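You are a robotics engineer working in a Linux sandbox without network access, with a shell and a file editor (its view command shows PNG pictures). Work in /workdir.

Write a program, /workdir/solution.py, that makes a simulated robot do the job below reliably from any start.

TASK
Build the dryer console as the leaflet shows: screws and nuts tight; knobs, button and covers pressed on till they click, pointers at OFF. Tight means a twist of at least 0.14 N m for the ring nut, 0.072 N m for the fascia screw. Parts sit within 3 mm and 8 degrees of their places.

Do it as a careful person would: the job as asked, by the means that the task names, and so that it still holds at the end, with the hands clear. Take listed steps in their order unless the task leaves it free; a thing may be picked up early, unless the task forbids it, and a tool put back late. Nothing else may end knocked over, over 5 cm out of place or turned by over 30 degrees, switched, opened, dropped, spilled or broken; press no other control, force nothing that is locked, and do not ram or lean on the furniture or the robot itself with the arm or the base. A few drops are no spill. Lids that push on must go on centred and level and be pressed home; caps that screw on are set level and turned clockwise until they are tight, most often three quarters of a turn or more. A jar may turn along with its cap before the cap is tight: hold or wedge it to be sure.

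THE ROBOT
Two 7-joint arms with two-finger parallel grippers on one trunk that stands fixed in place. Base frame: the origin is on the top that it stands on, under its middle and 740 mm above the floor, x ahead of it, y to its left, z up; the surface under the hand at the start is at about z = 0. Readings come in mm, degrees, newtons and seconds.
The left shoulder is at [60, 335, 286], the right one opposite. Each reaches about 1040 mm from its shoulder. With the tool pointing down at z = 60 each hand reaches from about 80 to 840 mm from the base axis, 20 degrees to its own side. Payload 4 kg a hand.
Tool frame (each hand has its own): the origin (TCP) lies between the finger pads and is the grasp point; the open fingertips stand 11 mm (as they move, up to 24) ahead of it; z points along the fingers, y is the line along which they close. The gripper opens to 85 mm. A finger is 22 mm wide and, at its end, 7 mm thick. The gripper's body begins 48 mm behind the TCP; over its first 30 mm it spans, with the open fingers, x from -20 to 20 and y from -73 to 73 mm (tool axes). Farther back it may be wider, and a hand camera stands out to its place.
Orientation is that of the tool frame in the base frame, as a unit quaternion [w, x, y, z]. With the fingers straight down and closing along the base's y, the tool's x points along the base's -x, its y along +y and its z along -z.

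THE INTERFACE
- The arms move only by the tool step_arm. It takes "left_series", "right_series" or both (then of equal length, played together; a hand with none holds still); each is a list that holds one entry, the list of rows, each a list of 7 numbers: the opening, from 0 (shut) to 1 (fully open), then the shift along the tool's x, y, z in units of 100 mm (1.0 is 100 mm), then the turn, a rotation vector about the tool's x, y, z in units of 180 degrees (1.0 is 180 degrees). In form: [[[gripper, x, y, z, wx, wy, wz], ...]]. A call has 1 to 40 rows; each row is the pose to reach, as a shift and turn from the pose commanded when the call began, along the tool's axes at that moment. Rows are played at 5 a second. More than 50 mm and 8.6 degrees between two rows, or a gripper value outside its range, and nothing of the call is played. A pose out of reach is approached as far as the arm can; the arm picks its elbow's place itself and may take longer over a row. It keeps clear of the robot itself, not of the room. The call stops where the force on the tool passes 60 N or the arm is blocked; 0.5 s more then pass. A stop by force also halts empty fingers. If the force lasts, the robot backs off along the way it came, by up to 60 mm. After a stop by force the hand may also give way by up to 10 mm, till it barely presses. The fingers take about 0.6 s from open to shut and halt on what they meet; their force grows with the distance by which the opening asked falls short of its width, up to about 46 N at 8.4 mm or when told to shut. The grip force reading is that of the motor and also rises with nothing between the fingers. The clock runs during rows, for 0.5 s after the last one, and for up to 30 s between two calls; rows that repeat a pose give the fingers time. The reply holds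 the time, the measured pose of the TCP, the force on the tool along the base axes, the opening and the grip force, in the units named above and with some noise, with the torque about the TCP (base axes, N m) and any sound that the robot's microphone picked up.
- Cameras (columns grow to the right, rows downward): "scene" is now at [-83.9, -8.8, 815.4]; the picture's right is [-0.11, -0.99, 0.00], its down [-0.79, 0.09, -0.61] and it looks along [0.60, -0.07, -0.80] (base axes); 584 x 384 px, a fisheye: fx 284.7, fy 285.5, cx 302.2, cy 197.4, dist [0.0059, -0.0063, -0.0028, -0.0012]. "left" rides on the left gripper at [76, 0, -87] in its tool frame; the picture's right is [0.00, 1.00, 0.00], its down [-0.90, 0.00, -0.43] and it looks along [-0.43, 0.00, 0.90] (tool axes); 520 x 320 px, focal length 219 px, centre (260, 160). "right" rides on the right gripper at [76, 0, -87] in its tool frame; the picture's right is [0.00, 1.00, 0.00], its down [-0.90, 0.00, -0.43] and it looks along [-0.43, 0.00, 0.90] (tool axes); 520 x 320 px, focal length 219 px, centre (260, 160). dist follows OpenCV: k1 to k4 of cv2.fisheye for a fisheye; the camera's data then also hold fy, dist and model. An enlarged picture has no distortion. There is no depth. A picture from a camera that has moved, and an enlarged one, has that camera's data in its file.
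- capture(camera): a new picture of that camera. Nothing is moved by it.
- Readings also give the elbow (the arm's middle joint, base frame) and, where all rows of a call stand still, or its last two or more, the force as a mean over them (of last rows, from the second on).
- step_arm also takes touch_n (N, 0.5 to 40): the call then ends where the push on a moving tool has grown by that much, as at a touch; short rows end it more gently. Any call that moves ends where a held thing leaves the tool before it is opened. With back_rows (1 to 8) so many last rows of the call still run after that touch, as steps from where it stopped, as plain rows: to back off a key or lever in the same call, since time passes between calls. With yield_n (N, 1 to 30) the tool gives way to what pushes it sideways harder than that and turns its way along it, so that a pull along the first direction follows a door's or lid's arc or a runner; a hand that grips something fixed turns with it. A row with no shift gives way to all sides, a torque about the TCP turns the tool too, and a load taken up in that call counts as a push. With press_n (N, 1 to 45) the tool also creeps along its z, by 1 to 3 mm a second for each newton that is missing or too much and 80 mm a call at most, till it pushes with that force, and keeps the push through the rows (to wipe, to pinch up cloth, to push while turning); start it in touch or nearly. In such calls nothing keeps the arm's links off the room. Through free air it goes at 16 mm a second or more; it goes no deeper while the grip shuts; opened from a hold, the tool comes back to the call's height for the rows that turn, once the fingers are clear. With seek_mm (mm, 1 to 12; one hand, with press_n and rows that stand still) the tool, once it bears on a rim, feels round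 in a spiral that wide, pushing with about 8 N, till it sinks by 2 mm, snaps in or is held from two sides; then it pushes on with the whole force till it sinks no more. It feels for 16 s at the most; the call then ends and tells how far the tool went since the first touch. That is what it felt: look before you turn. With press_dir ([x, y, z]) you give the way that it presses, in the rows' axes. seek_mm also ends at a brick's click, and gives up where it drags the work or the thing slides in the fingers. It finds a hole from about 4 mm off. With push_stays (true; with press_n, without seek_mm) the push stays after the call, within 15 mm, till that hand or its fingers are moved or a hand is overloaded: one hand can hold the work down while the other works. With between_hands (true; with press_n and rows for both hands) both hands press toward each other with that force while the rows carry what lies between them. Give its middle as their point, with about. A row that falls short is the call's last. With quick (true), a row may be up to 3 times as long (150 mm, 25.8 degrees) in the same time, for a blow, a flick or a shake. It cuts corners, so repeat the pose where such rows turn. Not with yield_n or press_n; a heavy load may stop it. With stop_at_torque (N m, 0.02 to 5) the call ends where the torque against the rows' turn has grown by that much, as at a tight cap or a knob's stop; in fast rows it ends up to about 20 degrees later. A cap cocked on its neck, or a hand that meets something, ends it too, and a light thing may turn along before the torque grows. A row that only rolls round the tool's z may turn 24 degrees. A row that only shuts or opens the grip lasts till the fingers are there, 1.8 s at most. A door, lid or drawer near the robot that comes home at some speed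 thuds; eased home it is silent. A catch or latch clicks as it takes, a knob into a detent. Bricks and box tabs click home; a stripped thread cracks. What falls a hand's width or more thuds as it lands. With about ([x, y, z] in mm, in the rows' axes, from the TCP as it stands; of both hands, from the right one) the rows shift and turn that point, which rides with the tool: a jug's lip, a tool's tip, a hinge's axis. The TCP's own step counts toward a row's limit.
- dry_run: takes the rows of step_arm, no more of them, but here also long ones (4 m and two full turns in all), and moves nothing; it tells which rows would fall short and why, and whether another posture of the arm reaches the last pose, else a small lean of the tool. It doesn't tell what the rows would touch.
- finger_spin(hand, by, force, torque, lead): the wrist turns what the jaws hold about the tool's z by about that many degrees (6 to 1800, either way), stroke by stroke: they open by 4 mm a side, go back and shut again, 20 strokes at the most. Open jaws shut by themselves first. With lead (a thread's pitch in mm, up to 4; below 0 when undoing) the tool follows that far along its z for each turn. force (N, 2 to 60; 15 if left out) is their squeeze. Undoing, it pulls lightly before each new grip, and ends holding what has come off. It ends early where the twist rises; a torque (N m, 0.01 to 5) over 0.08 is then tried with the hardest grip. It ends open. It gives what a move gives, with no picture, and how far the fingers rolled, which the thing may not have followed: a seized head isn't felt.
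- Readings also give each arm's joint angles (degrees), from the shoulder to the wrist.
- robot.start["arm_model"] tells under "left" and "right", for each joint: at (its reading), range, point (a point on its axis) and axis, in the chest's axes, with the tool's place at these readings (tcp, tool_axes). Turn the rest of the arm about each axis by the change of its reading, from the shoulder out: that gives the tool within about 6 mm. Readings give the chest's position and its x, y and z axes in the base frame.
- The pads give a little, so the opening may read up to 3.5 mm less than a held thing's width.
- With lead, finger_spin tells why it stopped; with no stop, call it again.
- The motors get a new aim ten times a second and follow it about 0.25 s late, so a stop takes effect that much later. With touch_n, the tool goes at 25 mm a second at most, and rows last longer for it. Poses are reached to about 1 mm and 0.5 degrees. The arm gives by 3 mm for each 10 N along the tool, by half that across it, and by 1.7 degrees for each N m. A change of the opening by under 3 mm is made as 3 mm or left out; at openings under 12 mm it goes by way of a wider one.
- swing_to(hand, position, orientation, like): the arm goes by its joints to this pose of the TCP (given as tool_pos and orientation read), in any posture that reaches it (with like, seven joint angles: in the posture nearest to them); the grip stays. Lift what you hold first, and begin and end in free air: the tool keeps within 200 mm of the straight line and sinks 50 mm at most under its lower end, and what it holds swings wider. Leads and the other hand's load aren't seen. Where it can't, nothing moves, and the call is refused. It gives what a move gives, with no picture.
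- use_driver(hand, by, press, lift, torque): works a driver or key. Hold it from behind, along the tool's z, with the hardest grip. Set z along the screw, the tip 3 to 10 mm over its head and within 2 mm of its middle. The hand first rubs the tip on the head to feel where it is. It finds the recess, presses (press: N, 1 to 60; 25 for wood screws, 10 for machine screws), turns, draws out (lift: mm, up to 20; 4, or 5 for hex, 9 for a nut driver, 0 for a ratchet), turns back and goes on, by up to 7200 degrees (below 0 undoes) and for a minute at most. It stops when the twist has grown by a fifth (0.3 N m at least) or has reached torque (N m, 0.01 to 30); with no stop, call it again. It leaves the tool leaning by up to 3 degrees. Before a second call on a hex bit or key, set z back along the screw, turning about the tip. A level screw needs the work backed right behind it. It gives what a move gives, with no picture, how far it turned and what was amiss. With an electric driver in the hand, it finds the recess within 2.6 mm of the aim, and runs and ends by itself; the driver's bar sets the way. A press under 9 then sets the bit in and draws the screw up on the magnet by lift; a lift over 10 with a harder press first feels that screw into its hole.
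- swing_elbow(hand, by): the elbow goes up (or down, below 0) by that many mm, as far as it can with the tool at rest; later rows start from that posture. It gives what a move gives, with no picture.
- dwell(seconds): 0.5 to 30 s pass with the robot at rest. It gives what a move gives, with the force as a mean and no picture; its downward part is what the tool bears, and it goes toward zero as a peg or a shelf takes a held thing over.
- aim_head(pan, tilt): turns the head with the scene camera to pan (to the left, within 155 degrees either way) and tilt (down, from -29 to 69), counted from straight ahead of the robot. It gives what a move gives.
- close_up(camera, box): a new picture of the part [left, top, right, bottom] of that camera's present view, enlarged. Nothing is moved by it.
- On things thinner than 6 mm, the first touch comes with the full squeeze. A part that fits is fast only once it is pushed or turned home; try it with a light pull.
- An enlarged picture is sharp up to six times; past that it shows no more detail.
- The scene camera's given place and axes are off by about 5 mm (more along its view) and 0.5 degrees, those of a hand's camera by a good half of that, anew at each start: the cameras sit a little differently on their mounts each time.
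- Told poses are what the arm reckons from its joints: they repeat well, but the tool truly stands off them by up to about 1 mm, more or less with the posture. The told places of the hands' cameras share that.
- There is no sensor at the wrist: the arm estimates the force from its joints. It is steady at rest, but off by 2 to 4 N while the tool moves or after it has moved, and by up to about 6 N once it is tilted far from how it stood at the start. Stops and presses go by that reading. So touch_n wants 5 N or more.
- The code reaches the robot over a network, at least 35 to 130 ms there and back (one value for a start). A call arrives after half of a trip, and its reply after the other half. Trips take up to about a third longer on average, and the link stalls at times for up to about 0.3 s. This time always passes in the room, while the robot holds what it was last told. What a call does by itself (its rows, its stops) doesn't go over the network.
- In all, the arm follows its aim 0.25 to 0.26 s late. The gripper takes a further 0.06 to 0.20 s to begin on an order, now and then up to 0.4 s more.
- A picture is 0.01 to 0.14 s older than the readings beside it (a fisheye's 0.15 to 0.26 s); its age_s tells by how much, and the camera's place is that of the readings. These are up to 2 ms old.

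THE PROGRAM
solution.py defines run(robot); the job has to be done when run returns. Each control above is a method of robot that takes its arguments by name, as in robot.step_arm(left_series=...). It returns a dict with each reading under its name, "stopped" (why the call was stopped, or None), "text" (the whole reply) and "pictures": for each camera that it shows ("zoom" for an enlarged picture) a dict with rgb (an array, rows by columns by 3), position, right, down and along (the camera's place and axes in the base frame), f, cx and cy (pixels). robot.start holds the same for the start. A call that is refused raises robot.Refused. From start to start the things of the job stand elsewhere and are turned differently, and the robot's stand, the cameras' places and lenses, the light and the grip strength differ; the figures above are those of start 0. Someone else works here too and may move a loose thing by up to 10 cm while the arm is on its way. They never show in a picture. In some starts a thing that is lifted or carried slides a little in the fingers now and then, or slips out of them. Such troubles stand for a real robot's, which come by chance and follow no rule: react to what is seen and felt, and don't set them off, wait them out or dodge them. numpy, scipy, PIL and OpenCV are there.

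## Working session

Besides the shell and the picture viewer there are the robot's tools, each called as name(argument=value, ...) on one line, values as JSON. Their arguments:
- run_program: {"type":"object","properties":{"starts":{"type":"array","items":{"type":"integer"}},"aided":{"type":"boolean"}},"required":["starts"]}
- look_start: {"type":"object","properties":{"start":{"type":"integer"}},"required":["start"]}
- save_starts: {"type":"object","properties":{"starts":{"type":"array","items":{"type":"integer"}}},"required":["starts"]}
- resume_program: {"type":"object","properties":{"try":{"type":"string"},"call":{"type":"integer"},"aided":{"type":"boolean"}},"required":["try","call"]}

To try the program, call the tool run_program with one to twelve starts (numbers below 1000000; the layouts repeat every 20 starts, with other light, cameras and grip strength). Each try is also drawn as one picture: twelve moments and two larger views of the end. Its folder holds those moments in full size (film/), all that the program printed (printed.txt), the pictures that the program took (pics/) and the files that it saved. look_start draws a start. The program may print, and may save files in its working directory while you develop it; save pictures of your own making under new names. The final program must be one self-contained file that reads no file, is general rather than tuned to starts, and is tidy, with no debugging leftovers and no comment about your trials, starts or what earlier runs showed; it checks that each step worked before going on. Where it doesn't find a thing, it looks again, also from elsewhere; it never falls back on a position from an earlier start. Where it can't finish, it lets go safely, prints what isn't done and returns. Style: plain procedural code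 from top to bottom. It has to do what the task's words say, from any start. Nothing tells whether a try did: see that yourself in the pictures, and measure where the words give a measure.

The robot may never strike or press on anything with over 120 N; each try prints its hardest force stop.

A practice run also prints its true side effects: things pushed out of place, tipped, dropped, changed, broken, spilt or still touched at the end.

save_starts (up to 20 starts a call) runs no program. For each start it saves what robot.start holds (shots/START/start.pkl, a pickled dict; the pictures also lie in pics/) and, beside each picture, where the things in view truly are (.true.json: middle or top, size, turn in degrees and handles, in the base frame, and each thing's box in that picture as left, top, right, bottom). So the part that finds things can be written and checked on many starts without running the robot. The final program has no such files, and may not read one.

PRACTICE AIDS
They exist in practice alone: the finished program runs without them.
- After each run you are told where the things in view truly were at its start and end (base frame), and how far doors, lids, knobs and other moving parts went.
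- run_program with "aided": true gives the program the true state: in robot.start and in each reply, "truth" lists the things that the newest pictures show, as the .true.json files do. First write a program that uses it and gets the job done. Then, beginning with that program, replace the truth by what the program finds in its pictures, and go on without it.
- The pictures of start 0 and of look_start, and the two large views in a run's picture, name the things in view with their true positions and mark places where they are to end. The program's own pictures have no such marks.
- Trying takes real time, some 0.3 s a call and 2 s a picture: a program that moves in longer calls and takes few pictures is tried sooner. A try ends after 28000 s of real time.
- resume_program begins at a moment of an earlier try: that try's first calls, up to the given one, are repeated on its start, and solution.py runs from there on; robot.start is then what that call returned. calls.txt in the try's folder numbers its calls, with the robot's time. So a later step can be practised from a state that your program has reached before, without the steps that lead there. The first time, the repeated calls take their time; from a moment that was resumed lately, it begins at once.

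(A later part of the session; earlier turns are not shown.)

run_program(starts=[51,53,54,55,57,58,59,60,61,62,66,72])

```text
start 51: the program ran to its end; ended at 1197 s after 599 calls; force stops 0; side effects: none; picture: runs/040_start51/film.png
truly, at the start (base frame, mm): console housing middle [469.0, -152.0, 17.0], turned 97.0 degrees; timer switch middle [596.0, -550.0, 32.0], turned 92.0 degrees; heat switch middle [524.0, -553.0, 32.0], turned 92.0 degrees; signal switch middle [667.0, -547.0, 32.0], turned 92.0 degrees; buzzer middle [667.0, -462.0, 17.0], turned 92.0 degrees; time display middle [592.0, -465.0, 21.0], turned 92.0 degrees; start switch middle [524.0, -467.0, 26.0], turned 92.0 degrees; console fascia middle [615.0, -139.0, 19.0], turned 85.0 degrees; ring nut middle [646.0, 200.0, 8.0], turned 89.0 degrees; control knob middle [645.0, 143.0, 17.0], turned 89.0 degrees; ring nut middle [580.0, 201.0, 8.0], turned 89.0 degrees; control knob middle [579.0, 144.0, 17.0], turned 89.0 degrees; ring nut middle [514.0, 201.0, 8.0], turned 89.0 degrees; control knob middle [513.0, 144.0, 17.0], turned 89.0 degrees; start button middle [442.0, 150.0, 11.0], turned 3.0 degrees; end cover middle [438.0, -553.0, 15.0], turned 92.0 degrees
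truly, at the end (base frame, mm): console housing middle [465.0, -153.0, 17.0], turned 96.0 degrees; timer switch middle [478.0, -308.0, 33.0], turned 95.0 degrees; heat switch middle [471.0, -235.0, 33.0], turned 95.0 degrees; signal switch middle [463.0, -162.0, 33.0], turned 95.0 degrees; time display middle [451.0, -46.0, 22.0], turned 96.0 degrees; start switch middle [448.0, 14.0, 27.0], turned 96.0 degrees; console fascia middle [465.0, -152.0, 36.0], turned 96.0 degrees; ring nut middle [481.0, -308.0, 42.0], turned 60.0 degrees; control knob middle [481.0, -307.0, 53.0], turned 96.0 degrees; ring nut middle [474.0, -235.0, 42.0], turned 63.0 degrees; control knob middle [474.0, -235.0, 53.0], turned 93.0 degrees; ring nut middle [466.0, -162.0, 42.0], turned 41.0 degrees; control knob middle [466.0, -162.0, 53.0], turned 94.0 degrees; start button middle [448.0, 14.0, 47.0], turned 55.0 degrees; fascia screw middle [487.0, -364.0, 35.0], turned -98.0 degrees; end cover middle [487.0, -364.0, 37.0], turned 96.0 degrees
drops at [4, 10]
time display: FORCED DROP; trying again
ring nut: FORCED DROP; trying again
end cover: it isn't where it was; trying again
end cover: it isn't where it was; trying again
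end cover: it isn't where it was; trying again
end cover: it isn't where it was; trying again
The console is built.

start 53: the program ran to its end; ended at 1039 s after 493 calls; force stops 0; side effects: none; picture: runs/040_start53/film.png
truly, at the start (base frame, mm): console housing middle [530.0, -250.0, 17.0], turned 88.0 degrees; timer switch middle [645.0, -651.0, 32.0], turned 92.0 degrees; heat switch middle [573.0, -653.0, 32.0], turned 92.0 degrees; signal switch middle [717.0, -649.0, 32.0], turned 92.0 degrees; buzzer middle [717.0, -564.0, 17.0], turned 92.0 degrees; time display middle [642.0, -566.0, 21.0], turned 92.0 degrees; start switch middle [574.0, -568.0, 26.0], turned 92.0 degrees; console fascia middle [665.0, -247.0, 19.0], turned 86.0 degrees; ring nut middle [671.0, 100.0, 8.0], turned 92.0 degrees; control knob middle [673.0, 43.0, 17.0], turned 92.0 degrees; ring nut middle [605.0, 98.0, 8.0], turned 92.0 degrees; control knob middle [607.0, 41.0, 17.0], turned 92.0 degrees; ring nut middle [539.0, 96.0, 8.0], turned 92.0 degrees; control knob middle [541.0, 39.0, 17.0], turned 92.0 degrees; start button middle [465.0, 109.0, 11.0], turned -112.0 degrees; end cover middle [487.0, -653.0, 15.0], turned 92.0 degrees
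truly, at the end (base frame, mm): console housing middle [530.0, -250.0, 17.0], turned 88.0 degrees; timer switch middle [522.0, -404.0, 33.0], turned 88.0 degrees; heat switch middle [577.0, -602.0, 32.0], turned 87.0 degrees; signal switch middle [717.0, -649.0, 32.0], turned 92.0 degrees; buzzer middle [718.0, -564.0, 17.0], turned 92.0 degrees; time display middle [643.0, -567.0, 21.0], turned 92.0 degrees; start switch middle [633.0, -625.0, 26.0], turned 91.0 degrees; console fascia middle [665.0, -247.0, 19.0], turned 86.0 degrees; control knob middle [673.0, 43.0, 17.0], turned 92.0 degrees; control knob middle [607.0, 41.0, 17.0], turned 92.0 degrees; ring nut middle [539.0, 96.0, 8.0], turned 92.0 degrees; control knob middle [541.0, 39.0, 17.0], turned 92.0 degrees; start button middle [465.0, 109.0, 11.0], turned -112.0 degrees; end cover middle [487.0, -653.0, 15.0], turned 92.0 degrees; end cover middle [443.0, -546.0, 13.0], turned -166.0 degrees; switch tray middle [594.0, -608.0, 6.0], turned 92.0 degrees
drops at [1, 5]
heat switch: FORCED DROP; trying again
heat switch: no grip on it is free; trying again
heat switch: no grip on it is free; trying again
heat switch: no grip on it is free; trying again
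heat switch: the fingers didn't close on it; trying again
heat switch: no grip on it is free; trying again
heat switch: no grip on it is free; trying again
heat switch: no grip on it is free; trying again
heat switch: no grip on it is free; trying again
heat switch: the fingers didn't close on it; trying again
heat switch: no grip on it is free; trying again
Stopped: DEV TIMEOUT. Not fitted: 1 heat switch, 1 signal switch, 1 buzzer, 1 time display, 1 start switch, 1 fascia, 2 fascia screw, 3 ring nut, 1 start button, 3 control knob, 2 end cover.

start 54: the program ran to its end; ended at 2462 s after 1129 calls; force stops 0; side effects: dc screw0 is still touched; picture: runs/040_start54/film.png
truly, at the start (base frame, mm): console housing middle [505.0, -261.0, 17.0], turned 96.0 degrees; timer switch middle [647.0, -658.0, 32.0], turned 95.0 degrees; heat switch middle [576.0, -664.0, 32.0], turned 95.0 degrees; signal switch middle [719.0, -651.0, 32.0], turned 95.0 degrees; buzzer middle [714.0, -566.0, 17.0], turned 95.0 degrees; time display middle [640.0, -573.0, 21.0], turned 95.0 degrees; start switch middle [571.0, -580.0, 26.0], turned 95.0 degrees; console fascia middle [652.0, -258.0, 19.0], turned 102.0 degrees; ring nut middle [577.0, 127.0, 8.0], turned 102.0 degrees; control knob middle [590.0, 72.0, 17.0], turned 102.0 degrees; ring nut middle [513.0, 113.0, 8.0], turned 102.0 degrees; control knob middle [525.0, 58.0, 17.0], turned 102.0 degrees; ring nut middle [448.0, 99.0, 8.0], turned 102.0 degrees; control knob middle [461.0, 43.0, 17.0], turned 102.0 degrees; start button middle [373.0, 8.0, 11.0], turned -163.0 degrees; fascia screw middle [397.0, -39.0, 4.0], turned -170.0 degrees
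truly, at the end (base frame, mm): console housing middle [507.0, -257.0, 17.0], turned 97.0 degrees; timer switch middle [522.0, -411.0, 33.0], turned 97.0 degrees; heat switch middle [513.0, -339.0, 33.0], turned 96.0 degrees; signal switch middle [505.0, -266.0, 33.0], turned 96.0 degrees; buzzer middle [501.0, -209.0, 18.0], turned 117.0 degrees; time display middle [492.0, -150.0, 22.0], turned 96.0 degrees; start switch middle [488.0, -90.0, 27.0], turned 96.0 degrees; console fascia middle [508.0, -257.0, 36.0], turned 97.0 degrees; ring nut middle [577.0, 127.0, 8.0], turned 102.0 degrees; control knob middle [590.0, 72.0, 17.0], turned 102.0 degrees; ring nut middle [513.0, 113.0, 8.0], turned 102.0 degrees; control knob middle [525.0, 58.0, 17.0], turned 102.0 degrees; ring nut middle [448.0, 99.0, 8.0], turned 102.0 degrees; control knob middle [461.0, 43.0, 17.0], turned 102.0 degrees; start button middle [373.0, 8.0, 11.0], turned -163.0 degrees; fascia screw middle [530.0, -467.0, 98.0], turned -69.0 degrees
drops at [2, 4]
signal switch: FORCED DROP; trying again
time display: FORCED DROP; trying again
time display: the left arm can't swing round there; trying again
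time display: the left arm can't swing round there; trying again
time display: no grip on it is free; trying again
time display: no grip on it is free; trying again
time display: it isn't where it was; trying again
time display: the left arm can't swing round there; trying again
time display: it doesn't go into its place; trying again
fascia screw: it slipped from the fingers; trying again
fascia screw: it can't be lined up; trying again
fascia screw: it can't be lined up; trying again
fascia screw: the right arm can't swing round there; trying again
fascia screw: it can't be lined up; trying again
fascia screw: it can't be lined up; trying again
fascia screw: it can't be lined up; trying again
fascia screw: the right arm can't swing round there; trying again
fascia screw: it can't be lined up; trying again
Stopped: DEV TIMEOUT. Not fitted: 2 fascia screw, 3 ring nut, 1 start button, 3 control knob, 2 end cover.

start 55: the program ran to its end; ended at 1196 s after 612 calls; force stops 0; side effects: none; picture: runs/040_start55/film.png
truly, at the start (base frame, mm): console housing middle [474.0, -169.0, 17.0], turned 87.0 degrees; timer switch middle [609.0, -561.0, 32.0], turned 91.0 degrees; heat switch middle [537.0, -562.0, 32.0], turned 91.0 degrees; signal switch middle [681.0, -559.0, 32.0], turned 91.0 degrees; buzzer middle [682.0, -474.0, 17.0], turned 91.0 degrees; time display middle [607.0, -476.0, 21.0], turned 91.0 degrees; start switch middle [538.0, -477.0, 26.0], turned 91.0 degrees; console fascia middle [609.0, -188.0, 19.0], turned 90.0 degrees; ring nut middle [667.0, 179.0, 8.0], turned 87.0 degrees; control knob middle [664.0, 122.0, 17.0], turned 87.0 degrees; ring nut middle [601.0, 182.0, 8.0], turned 87.0 degrees; control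 knob middle [598.0, 126.0, 17.0], turned 87.0 degrees; ring nut middle [535.0, 186.0, 8.0], turned 87.0 degrees; control knob middle [532.0, 129.0, 17.0], turned 87.0 degrees; start button middle [413.0, 218.0, 11.0], turned 121.0 degrees; fascia screw middle [474.0, 181.0, 8.0], turned -147.0 degrees
truly, at the end (base frame, mm): console housing middle [470.0, -163.0, 17.0], turned 86.0 degrees; heat switch middle [461.0, -245.0, 33.0], turned 85.0 degrees; signal switch middle [466.0, -172.0, 33.0], turned 85.0 degrees; time display middle [474.0, -55.0, 22.0], turned 86.0 degrees; console fascia middle [469.0, -163.0, 36.0], turned 86.0 degrees; control knob middle [464.0, -245.0, 53.0], turned 87.0 degrees; ring nut middle [464.0, -245.0, 42.0], turned 49.0 degrees; control knob middle [469.0, -172.0, 53.0], turned 86.0 degrees; ring nut middle [469.0, -172.0, 42.0], turned 28.0 degrees; control knob middle [459.0, -318.0, 53.0], turned 85.0 degrees; start button middle [482.0, 4.0, 47.0], turned 150.0 degrees; end cover middle [455.0, -375.0, 37.0], turned 86.0 degrees; fascia screw middle [455.0, -375.0, 35.0], turned -101.0 degrees; end cover middle [485.0, 48.0, 37.0], turned 85.0 degrees; knob tray middle [543.0, 189.0, 9.0], turned 87.0 degrees; console screwdriver middle [566.0, 245.0, 19.0], turned 177.0 degrees
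drops at [12, 13]
start button: FORCED DROP; trying again
control knob: FORCED DROP; trying again
control knob: it isn't where it was; trying again
The console is built.

start 57: the program ran to its end; ended at 1371 s after 700 calls; force stops 0; side effects: none; picture: runs/040_start57/film.png
truly, at the start (base frame, mm): console housing middle [471.0, -171.0, 17.0], turned 91.0 degrees; timer switch middle [592.0, -562.0, 32.0], turned 90.0 degrees; heat switch middle [520.0, -562.0, 32.0], turned 90.0 degrees; buzzer middle [667.0, -477.0, 17.0], turned 90.0 degrees; time display middle [592.0, -477.0, 21.0], turned 90.0 degrees; start switch middle [523.0, -477.0, 26.0], turned 90.0 degrees; console fascia middle [681.0, -169.0, 19.0], turned 86.0 degrees; ring nut middle [684.0, 189.0, 8.0], turned 84.0 degrees; control knob middle [678.0, 132.0, 17.0], turned 84.0 degrees; ring nut middle [618.0, 195.0, 8.0], turned 84.0 degrees; control knob middle [613.0, 139.0, 17.0], turned 84.0 degrees; ring nut middle [553.0, 202.0, 8.0], turned 84.0 degrees; control knob middle [547.0, 145.0, 17.0], turned 84.0 degrees; start button middle [483.0, 180.0, 11.0], turned 55.0 degrees; fascia screw middle [361.0, 202.0, 4.0], turned -15.0 degrees; end cover middle [434.0, -559.0, 15.0], turned 90.0 degrees
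truly, at the end (base frame, mm): console housing middle [469.0, -170.0, 17.0], turned 90.0 degrees; timer switch middle [467.0, -325.0, 33.0], turned 89.0 degrees; heat switch middle [467.0, -252.0, 33.0], turned 90.0 degrees; signal switch middle [466.0, -179.0, 33.0], turned 90.0 degrees; time display middle [465.0, -62.0, 22.0], turned 90.0 degrees; start switch middle [468.0, -2.0, 27.0], turned 90.0 degrees; console fascia middle [469.0, -169.0, 36.0], turned 90.0 degrees; control knob middle [678.0, 132.0, 17.0], turned 84.0 degrees; ring nut middle [470.0, -252.0, 42.0], turned 60.0 degrees; control knob middle [613.0, 139.0, 17.0], turned 84.0 degrees; ring nut middle [470.0, -325.0, 42.0], turned 67.0 degrees; control knob middle [547.0, 145.0, 17.0], turned 84.0 degrees; start button middle [483.0, 180.0, 11.0], turned 55.0 degrees; end cover middle [434.0, -559.0, 15.0], turned 90.0 degrees; fascia screw middle [471.0, -382.0, 35.0], turned -119.0 degrees; end cover middle [434.0, -475.0, 15.0], turned 90.0 degrees
drops at [9, 17]
heat switch: it isn't where it was; trying again
ring nut: FORCED DROP; trying again
ring nut: it isn't where it was; trying again
Stopped: DEV TIMEOUT. Not fitted: 1 ring nut, 1 start button, 3 control knob, 2 end cover.

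start 58: the program ran to its end; ended at 1993 s after 416 calls; force stops 1, the hardest at 60 N; side effects: none; picture: runs/040_start58/film.png
truly, at the start (base frame, mm): console housing middle [500.0, -158.0, 17.0], turned 87.0 degrees; timer switch middle [572.0, -549.0, 32.0], turned 89.0 degrees; heat switch middle [500.0, -549.0, 32.0], turned 89.0 degrees; signal switch middle [644.0, -550.0, 32.0], turned 89.0 degrees; buzzer middle [648.0, -465.0, 17.0], turned 89.0 degrees; time display middle [573.0, -464.0, 21.0], turned 89.0 degrees; start switch middle [504.0, -464.0, 26.0], turned 89.0 degrees; console fascia middle [648.0, -141.0, 19.0], turned 97.0 degrees; ring nut middle [656.0, 198.0, 8.0], turned 90.0 degrees; control knob middle [656.0, 141.0, 17.0], turned 90.0 degrees; ring nut middle [590.0, 197.0, 8.0], turned 90.0 degrees; control knob middle [590.0, 140.0, 17.0], turned 90.0 degrees; ring nut middle [524.0, 197.0, 8.0], turned 90.0 degrees; control knob middle [524.0, 140.0, 17.0], turned 90.0 degrees; start button middle [434.0, 164.0, 11.0], turned 19.0 degrees; fascia screw middle [383.0, 84.0, 4.0], turned 60.0 degrees
truly, at the end (base frame, mm): console housing middle [500.0, -158.0, 17.0], turned 87.0 degrees; timer switch middle [489.0, -312.0, 33.0], turned 87.0 degrees; heat switch middle [493.0, -239.0, 33.0], turned 88.0 degrees; signal switch middle [497.0, -167.0, 33.0], turned 87.0 degrees; buzzer middle [503.0, -110.0, 18.0], turned 101.0 degrees; time display middle [506.0, -46.0, 30.0], turned 167.0 degrees; start switch middle [504.0, -464.0, 26.0], turned 89.0 degrees; console fascia middle [648.0, -141.0, 19.0], turned 97.0 degrees; ring nut middle [656.0, 198.0, 8.0], turned 90.0 degrees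; control knob middle [656.0, 141.0, 17.0], turned 90.0 degrees; ring nut middle [590.0, 197.0, 8.0], turned 90.0 degrees; control knob middle [590.0, 140.0, 17.0], turned 90.0 degrees; ring nut middle [524.0, 197.0, 8.0], turned 90.0 degrees; control knob middle [524.0, 140.0, 17.0], turned 90.0 degrees; start button middle [434.0, 164.0, 11.0], turned 19.0 degrees; end cover middle [414.0, -545.0, 15.0], turned 89.0 degrees
drops at [4, 16]
time display: FORCED DROP; trying again
time display: it isn't where it was; trying again
Stopped: DEV TIMEOUT. Not fitted: 1 time display, 1 start switch, 1 fascia, 2 fascia screw, 3 ring nut, 1 start button, 3 control knob, 2 end cover.

start 59: the program ran to its end; ended at 1177 s after 583 calls; force stops 0; side effects: none; picture: runs/040_start59/film.png
truly, at the start (base frame, mm): console housing middle [473.0, -119.0, 17.0], turned 98.0 degrees; timer switch middle [656.0, -501.0, 32.0], turned 93.0 degrees; heat switch middle [584.0, -505.0, 32.0], turned 93.0 degrees; signal switch middle [728.0, -498.0, 32.0], turned 93.0 degrees; buzzer middle [727.0, -413.0, 17.0], turned 93.0 degrees; time display middle [652.0, -416.0, 21.0], turned 93.0 degrees; start switch middle [583.0, -420.0, 26.0], turned 93.0 degrees; console fascia middle [618.0, -75.0, 19.0], turned 96.0 degrees; ring nut middle [636.0, 270.0, 8.0], turned 93.0 degrees; control knob middle [639.0, 213.0, 17.0], turned 93.0 degrees; ring nut middle [570.0, 266.0, 8.0], turned 93.0 degrees; control knob middle [573.0, 209.0, 17.0], turned 93.0 degrees; ring nut middle [504.0, 262.0, 8.0], turned 93.0 degrees; control knob middle [507.0, 205.0, 17.0], turned 93.0 degrees; start button middle [444.0, 204.0, 11.0], turned 93.0 degrees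; end cover middle [498.0, -506.0, 15.0], turned 93.0 degrees
truly, at the end (base frame, mm): console housing middle [469.0, -118.0, 17.0], turned 98.0 degrees; time display middle [452.0, -12.0, 22.0], turned 98.0 degrees; console fascia middle [468.0, -118.0, 36.0], turned 98.0 degrees; ring nut middle [480.0, -200.0, 42.0], turned 93.0 degrees; control knob middle [470.0, -127.0, 53.0], turned 98.0 degrees; ring nut middle [470.0, -127.0, 42.0], turned 100.0 degrees; control knob middle [489.0, -272.0, 53.0], turned 97.0 degrees; ring nut middle [489.0, -272.0, 42.0], turned 67.0 degrees; control knob middle [480.0, -200.0, 53.0], turned 97.0 degrees; start button middle [447.0, 48.0, 47.0], turned 150.0 degrees; fascia screw middle [441.0, 92.0, 35.0], turned 118.0 degrees; end cover middle [497.0, -329.0, 37.0], turned 98.0 degrees; fascia screw middle [497.0, -329.0, 35.0], turned -99.0 degrees; end cover middle [441.0, 92.0, 37.0], turned 97.0 degrees; knob tray middle [511.0, 266.0, 9.0], turned 93.0 degrees; fascia rest middle [618.0, -74.0, 8.0], turned 96.0 degrees
drops at [14, 15]
control knob: FORCED DROP; trying again
control knob: FORCED DROP; trying again
The console is built.

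start 60: the program ran to its end; ended at 1867 s after 1068 calls; force stops 0; side effects: none; picture: runs/040_start60/film.png
truly, at the start (base frame, mm): console housing middle [508.0, -134.0, 17.0], turned 99.0 degrees; timer switch middle [632.0, -508.0, 32.0], turned 96.0 degrees; heat switch middle [560.0, -515.0, 32.0], turned 96.0 degrees; signal switch middle [704.0, -500.0, 32.0], turned 96.0 degrees; buzzer middle [697.0, -415.0, 17.0], turned 96.0 degrees; time display middle [623.0, -423.0, 21.0], turned 96.0 degrees; start switch middle [554.0, -431.0, 26.0], turned 96.0 degrees; console fascia middle [673.0, -126.0, 19.0], turned 93.0 degrees; ring nut middle [628.0, 233.0, 8.0], turned 95.0 degrees; control knob middle [632.0, 177.0, 17.0], turned 95.0 degrees; ring nut middle [562.0, 228.0, 8.0], turned 95.0 degrees; control knob middle [566.0, 171.0, 17.0], turned 95.0 degrees; ring nut middle [496.0, 223.0, 8.0], turned 95.0 degrees; control knob middle [501.0, 166.0, 17.0], turned 95.0 degrees; start button middle [412.0, 203.0, 11.0], turned 38.0 degrees; end cover middle [475.0, -522.0, 15.0], turned 96.0 degrees
truly, at the end (base frame, mm): console housing middle [506.0, -131.0, 17.0], turned 98.0 degrees; time display middle [487.0, -25.0, 22.0], turned 98.0 degrees; console fascia middle [505.0, -130.0, 36.0], turned 98.0 degrees; control knob middle [507.0, -140.0, 53.0], turned 99.0 degrees; control knob middle [528.0, -285.0, 53.0], turned 100.0 degrees; control knob middle [517.0, -212.0, 53.0], turned 99.0 degrees; start button middle [482.0, 35.0, 47.0], turned 61.0 degrees; fascia screw middle [476.0, 79.0, 35.0], turned 83.0 degrees; end cover middle [536.0, -341.0, 37.0], turned 98.0 degrees; end cover middle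 [472.0, 113.0, 23.0], turned 89.0 degrees; knob tray middle [503.0, 226.0, 9.0], turned 95.0 degrees; console screwdriver middle [518.0, 286.0, 19.0], turned -175.0 degrees; switch tray middle [577.0, -468.0, 6.0], turned 96.0 degrees; fascia rest middle [673.0, -126.0, 8.0], turned 93.0 degrees; dryer console leaflet middle [243.0, -195.0, 133.0], turned 94.0 degrees; teal towel middle [301.0, 429.0, 20.0], its own corners [[378.0, 454.0, 3.0], [284.0, 351.0, 4.0], [164.0, 438.0, 3.0], [354.0, 534.0, 5.0]], 31% lying open
drops at [11, 17]
start switch: it slipped from the fingers; trying again
start switch: no grip on it is free; trying again
start switch: no grip on it is free; trying again
ring nut: FORCED DROP; trying again
end cover: FORCED DROP; trying again
end cover: it isn't where it was; trying again
end cover: the fingers didn't close on it; trying again
end cover: it isn't where it was; trying again
end cover: it doesn't go into its place; trying again
end cover: it doesn't go into its place; trying again
end cover: the fingers didn't close on it; trying again
end cover: it isn't where it was; trying again
Stopped: DEV TIMEOUT. Not fitted: 1 end cover.

start 61: the program ran to its end; ended at 838 s after 471 calls; force stops 0; side effects: none; picture: runs/040_start61/film.png
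truly, at the start (base frame, mm): console housing middle [502.0, -161.0, 17.0], turned 89.0 degrees; timer switch middle [593.0, -564.0, 32.0], turned 90.0 degrees; heat switch middle [521.0, -564.0, 32.0], turned 90.0 degrees; signal switch middle [665.0, -564.0, 32.0], turned 90.0 degrees; buzzer middle [668.0, -479.0, 17.0], turned 90.0 degrees; time display middle [593.0, -479.0, 21.0], turned 90.0 degrees; start switch middle [524.0, -479.0, 26.0], turned 90.0 degrees; console fascia middle [640.0, -166.0, 19.0], turned 80.0 degrees; ring nut middle [685.0, 224.0, 8.0], turned 91.0 degrees; control knob middle [686.0, 167.0, 17.0], turned 91.0 degrees; ring nut middle [619.0, 223.0, 8.0], turned 91.0 degrees; control knob middle [620.0, 166.0, 17.0], turned 91.0 degrees; ring nut middle [553.0, 222.0, 8.0], turned 91.0 degrees; control knob middle [554.0, 165.0, 17.0], turned 91.0 degrees; start button middle [445.0, 158.0, 11.0], turned -141.0 degrees; end cover middle [435.0, -561.0, 15.0], turned 90.0 degrees
truly, at the end (base frame, mm): console housing middle [502.0, -161.0, 17.0], turned 89.0 degrees; timer switch middle [498.0, -316.0, 33.0], turned 90.0 degrees; heat switch middle [499.0, -243.0, 33.0], turned 89.0 degrees; signal switch middle [499.0, -170.0, 33.0], turned 89.0 degrees; buzzer middle [659.0, -316.0, 11.0], turned -88.0 degrees; time display middle [593.0, -479.0, 21.0], turned 90.0 degrees; start switch middle [524.0, -479.0, 26.0], turned 90.0 degrees; console fascia middle [641.0, -165.0, 19.0], turned 80.0 degrees; ring nut middle [685.0, 224.0, 8.0], turned 91.0 degrees; control knob middle [686.0, 167.0, 17.0], turned 91.0 degrees; ring nut middle [619.0, 223.0, 8.0], turned 91.0 degrees; control knob middle [620.0, 166.0, 17.0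], turned 91.0 degrees; ring nut middle [553.0, 222.0, 8.0], turned 91.0 degrees; control knob middle [554.0, 165.0, 17.0], turned 91.0 degrees; start button middle [445.0, 158.0, 11.0], turned -141.0 degrees; end cover middle [435.0, -561.0, 15.0], turned 90.0 degrees
drops at [3, 12]
buzzer: FORCED DROP; trying again
buzzer: the fingers came down on something; trying again
buzzer: the fingers came down on something; trying again
buzzer: no grip on it is free; trying again
buzzer: the fingers came down on something; trying again
buzzer: the fingers came down on something; trying again
buzzer: the fingers came down on something; trying again
buzzer: the fingers came down on something; trying again
buzzer: the fingers came down on something; trying again
Stopped: DEV TIMEOUT. Not fitted: 1 buzzer, 1 time display, 1 start switch, 1 fascia, 2 fascia screw, 3 ring nut, 1 start button, 3 control knob, 2 end cover.

start 62: the program ran to its end; ended at 1232 s after 616 calls; force stops 0; side effects: none; picture: runs/040_start62/film.png
truly, at the start (base frame, mm): console housing middle [460.0, -232.0, 17.0], turned 83.0 degrees; timer switch middle [586.0, -636.0, 32.0], turned 88.0 degrees; heat switch middle [514.0, -634.0, 32.0], turned 88.0 degrees; signal switch middle [658.0, -638.0, 32.0], turned 88.0 degrees; buzzer middle [664.0, -553.0, 17.0], turned 88.0 degrees; time display middle [589.0, -551.0, 21.0], turned 88.0 degrees; start switch middle [520.0, -549.0, 26.0], turned 88.0 degrees; console fascia middle [601.0, -232.0, 19.0], turned 88.0 degrees; ring nut middle [656.0, 127.0, 8.0], turned 92.0 degrees; control knob middle [658.0, 70.0, 17.0], turned 92.0 degrees; ring nut middle [590.0, 124.0, 8.0], turned 92.0 degrees; control knob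 middle [592.0, 67.0, 17.0], turned 92.0 degrees; ring nut middle [524.0, 122.0, 8.0], turned 92.0 degrees; control knob middle [526.0, 65.0, 17.0], turned 92.0 degrees; start button middle [442.0, 99.0, 11.0], turned -178.0 degrees; end cover middle [428.0, -628.0, 15.0], turned 88.0 degrees
truly, at the end (base frame, mm): console housing middle [455.0, -229.0, 17.0], turned 82.0 degrees; time display middle [467.0, -122.0, 22.0], turned 82.0 degrees; console fascia middle [454.0, -228.0, 36.0], turned 82.0 degrees; ring nut middle [432.0, -383.0, 42.0], turned 71.0 degrees; control knob middle [443.0, -311.0, 53.0], turned 82.0 degrees; ring nut middle [454.0, -238.0, 42.0], turned 29.0 degrees; control knob middle [433.0, -383.0, 53.0], turned 83.0 degrees; ring nut middle [443.0, -311.0, 42.0], turned 28.0 degrees; control knob middle [453.0, -238.0, 53.0], turned 81.0 degrees; start button middle [479.0, -64.0, 47.0], turned -153.0 degrees; end cover middle [485.0, -20.0, 37.0], turned 82.0 degrees; knob tray middle [531.0, 125.0, 9.0], turned 92.0 degrees; console screwdriver middle [549.0, 184.0, 19.0], turned -178.0 degrees; fascia rest middle [601.0, -232.0, 8.0], turned 88.0 degrees; teal towel middle [339.0, 338.0, 20.0], its own corners [[419.0, 356.0, 3.0], [315.0, 262.0, 4.0], [204.0, 361.0, 3.0], [402.0, 438.0, 5.0]], 31% lying open; dryer console leaflet middle [236.0, -323.0, 133.0], turned 92.0 degrees
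drops at [2, 4]
signal switch: FORCED DROP; trying again
signal switch: no grip on it is free; trying again
time display: FORCED DROP; trying again
time display: the fingers didn't close on it; trying again
The console is built.

start 66: the program ran to its end; ended at 1481 s after 736 calls; force stops 0; side effects: none; picture: runs/040_start66/film.png
truly, at the start (base frame, mm): console housing middle [503.0, -254.0, 17.0], turned 92.0 degrees; timer switch middle [599.0, -660.0, 32.0], turned 91.0 degrees; heat switch middle [527.0, -661.0, 32.0], turned 91.0 degrees; signal switch middle [671.0, -659.0, 32.0], turned 91.0 degrees; buzzer middle [673.0, -574.0, 17.0], turned 91.0 degrees; time display middle [598.0, -575.0, 21.0], turned 91.0 degrees; start switch middle [529.0, -575.0, 26.0], turned 91.0 degrees; console fascia middle [660.0, -247.0, 19.0], turned 97.0 degrees; ring nut middle [636.0, 119.0, 8.0], turned 89.0 degrees; control knob middle [635.0, 63.0, 17.0], turned 89.0 degrees; ring nut middle [570.0, 121.0, 8.0], turned 89.0 degrees; control knob middle [569.0, 64.0, 17.0], turned 89.0 degrees; ring nut middle [504.0, 122.0, 8.0], turned 89.0 degrees; control knob middle [503.0, 65.0, 17.0], turned 89.0 degrees; start button middle [440.0, 69.0, 11.0], turned 89.0 degrees; fascia screw middle [415.0, -43.0, 4.0], turned -37.0 degrees
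truly, at the end (base frame, mm): console housing middle [501.0, -256.0, 17.0], turned 93.0 degrees; timer switch middle [505.0, -411.0, 33.0], turned 92.0 degrees; heat switch middle [502.0, -338.0, 33.0], turned 91.0 degrees; signal switch middle [498.0, -265.0, 33.0], turned 91.0 degrees; time display middle [493.0, -149.0, 22.0], turned 93.0 degrees; start switch middle [494.0, -88.0, 27.0], turned 93.0 degrees; console fascia middle [500.0, -255.0, 36.0], turned 92.0 degrees; control knob middle [505.0, -338.0, 53.0], turned 94.0 degrees; control knob middle [501.0, -265.0, 53.0], turned 94.0 degrees; ring nut middle [508.0, -411.0, 42.0], turned 41.0 degrees; control knob middle [508.0, -411.0, 53.0], turned 93.0 degrees; start button middle [494.0, -88.0, 47.0], turned 33.0 degrees; end cover middle [492.0, -44.0, 37.0], turned 92.0 degrees; knob tray middle [511.0, 125.0, 9.0], turned 89.0 degrees; console screwdriver middle [532.0, 183.0, 19.0], turned 179.0 degrees; fascia rest middle [658.0, -247.0, 8.0], turned 98.0 degrees
drops at [1, 7]
heat switch: FORCED DROP; trying again
fascia: the fingers didn't close on it; trying again
fascia: it isn't where it was; trying again
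fascia: the fingers didn't close on it; trying again
fascia: it isn't where it was; trying again
fascia screw: FORCED DROP; trying again
fascia screw: no grip on it is free; trying again
fascia screw: no grip on it is free; trying again
fascia screw: no grip on it is free; trying again
The console is built.

start 72: the program ran to its end; ended at 1294 s after 641 calls; force stops 0; side effects: none; picture: runs/040_start72/film.png
truly, at the start (base frame, mm): console housing middle [536.0, -218.0, 17.0], turned 100.0 degrees; timer switch middle [653.0, -593.0, 32.0], turned 96.0 degrees; heat switch middle [581.0, -601.0, 32.0], turned 96.0 degrees; signal switch middle [724.0, -585.0, 32.0], turned 96.0 degrees; buzzer middle [718.0, -501.0, 17.0], turned 96.0 degrees; time display middle [643.0, -509.0, 21.0], turned 96.0 degrees; start switch middle [575.0, -517.0, 26.0], turned 96.0 degrees; console fascia middle [671.0, -200.0, 19.0], turned 98.0 degrees; ring nut middle [656.0, 154.0, 8.0], turned 99.0 degrees; control knob middle [665.0, 97.0, 17.0], turned 99.0 degrees; ring nut middle [591.0, 143.0, 8.0], turned 99.0 degrees; control knob middle [600.0, 87.0, 17.0], turned 99.0 degrees; ring nut middle [526.0, 133.0, 8.0], turned 99.0 degrees; control knob middle [535.0, 76.0, 17.0], turned 99.0 degrees; start button middle [435.0, 55.0, 11.0], turned 147.0 degrees; fascia screw middle [308.0, 142.0, 4.0], turned 145.0 degrees
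truly, at the end (base frame, mm): console housing middle [532.0, -215.0, 17.0], turned 99.0 degrees; time display middle [512.0, -109.0, 22.0], turned 99.0 degrees; console fascia middle [531.0, -214.0, 36.0], turned 99.0 degrees; ring nut middle [545.0, -296.0, 42.0], turned 88.0 degrees; control knob middle [556.0, -368.0, 53.0], turned 98.0 degrees; ring nut middle [556.0, -368.0, 42.0], turned 59.0 degrees; control knob middle [545.0, -296.0, 53.0], turned 100.0 degrees; ring nut middle [534.0, -224.0, 42.0], turned 46.0 degrees; control knob middle [534.0, -224.0, 53.0], turned 98.0 degrees; start button middle [506.0, -49.0, 47.0], turned -144.0 degrees; end cover middle [499.0, -5.0, 37.0], turned 98.0 degrees; knob tray middle [532.0, 137.0, 9.0], turned 99.0 degrees; console screwdriver middle [543.0, 197.0, 19.0], turned -171.0 degrees; teal towel middle [318.0, 348.0, 20.0], its own corners [[395.0, 374.0, 3.0], [301.0, 270.0, 4.0], [180.0, 357.0, 3.0], [370.0, 454.0, 5.0]], 31% lying open; fascia rest middle [671.0, -200.0, 8.0], turned 98.0 degrees; dryer console leaflet middle [260.0, -284.0, 133.0], turned 91.0 degrees
drops at [1, 5]
heat switch: FORCED DROP; trying again
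start switch: FORCED DROP; trying again
start switch: it isn't where it was; trying again
The console is built.
```

```bash
cd /workdir; ls; wc -l src/*.py; cat build.sh; ls runs | tail -30
```

```text
__pycache__
build.sh
lib.py
old
pics
runs
shots
solution.py
src
start0
tools
view
   103 src/a_geom.py
   212 src/b_shapes.py
   134 src/c_motion.py
   265 src/d_vision.py
   263 src/e_search.py
   189 src/f_world.py
   202 src/g_travel.py
   410 src/h_handle.py
    85 src/i_job.py
     7 src/t_a.py
     8 src/t_drop.py
    25 src/t_stress.py
   124 src/z_dev.py
  2027 total
#!/bin/bash
cd /workdir/src; cat [a-r]_*.py > ../lib.py; cat ../lib.py "$@" > ../solution.py; python3 -m py_compile ../solution.py
035_start5
035_start7
035_start9
036_start37
037_start37
038_start40
038_start41
038_start42
038_start43
038_start44
038_start45
038_start46
038_start47
038_start48
038_start49
038_start50
038_start52
039_start45
040_start51
040_start53
040_start54
040_start55
040_start57
040_start58
040_start59
040_start60
040_start61
040_start62
040_start66
040_start72
```

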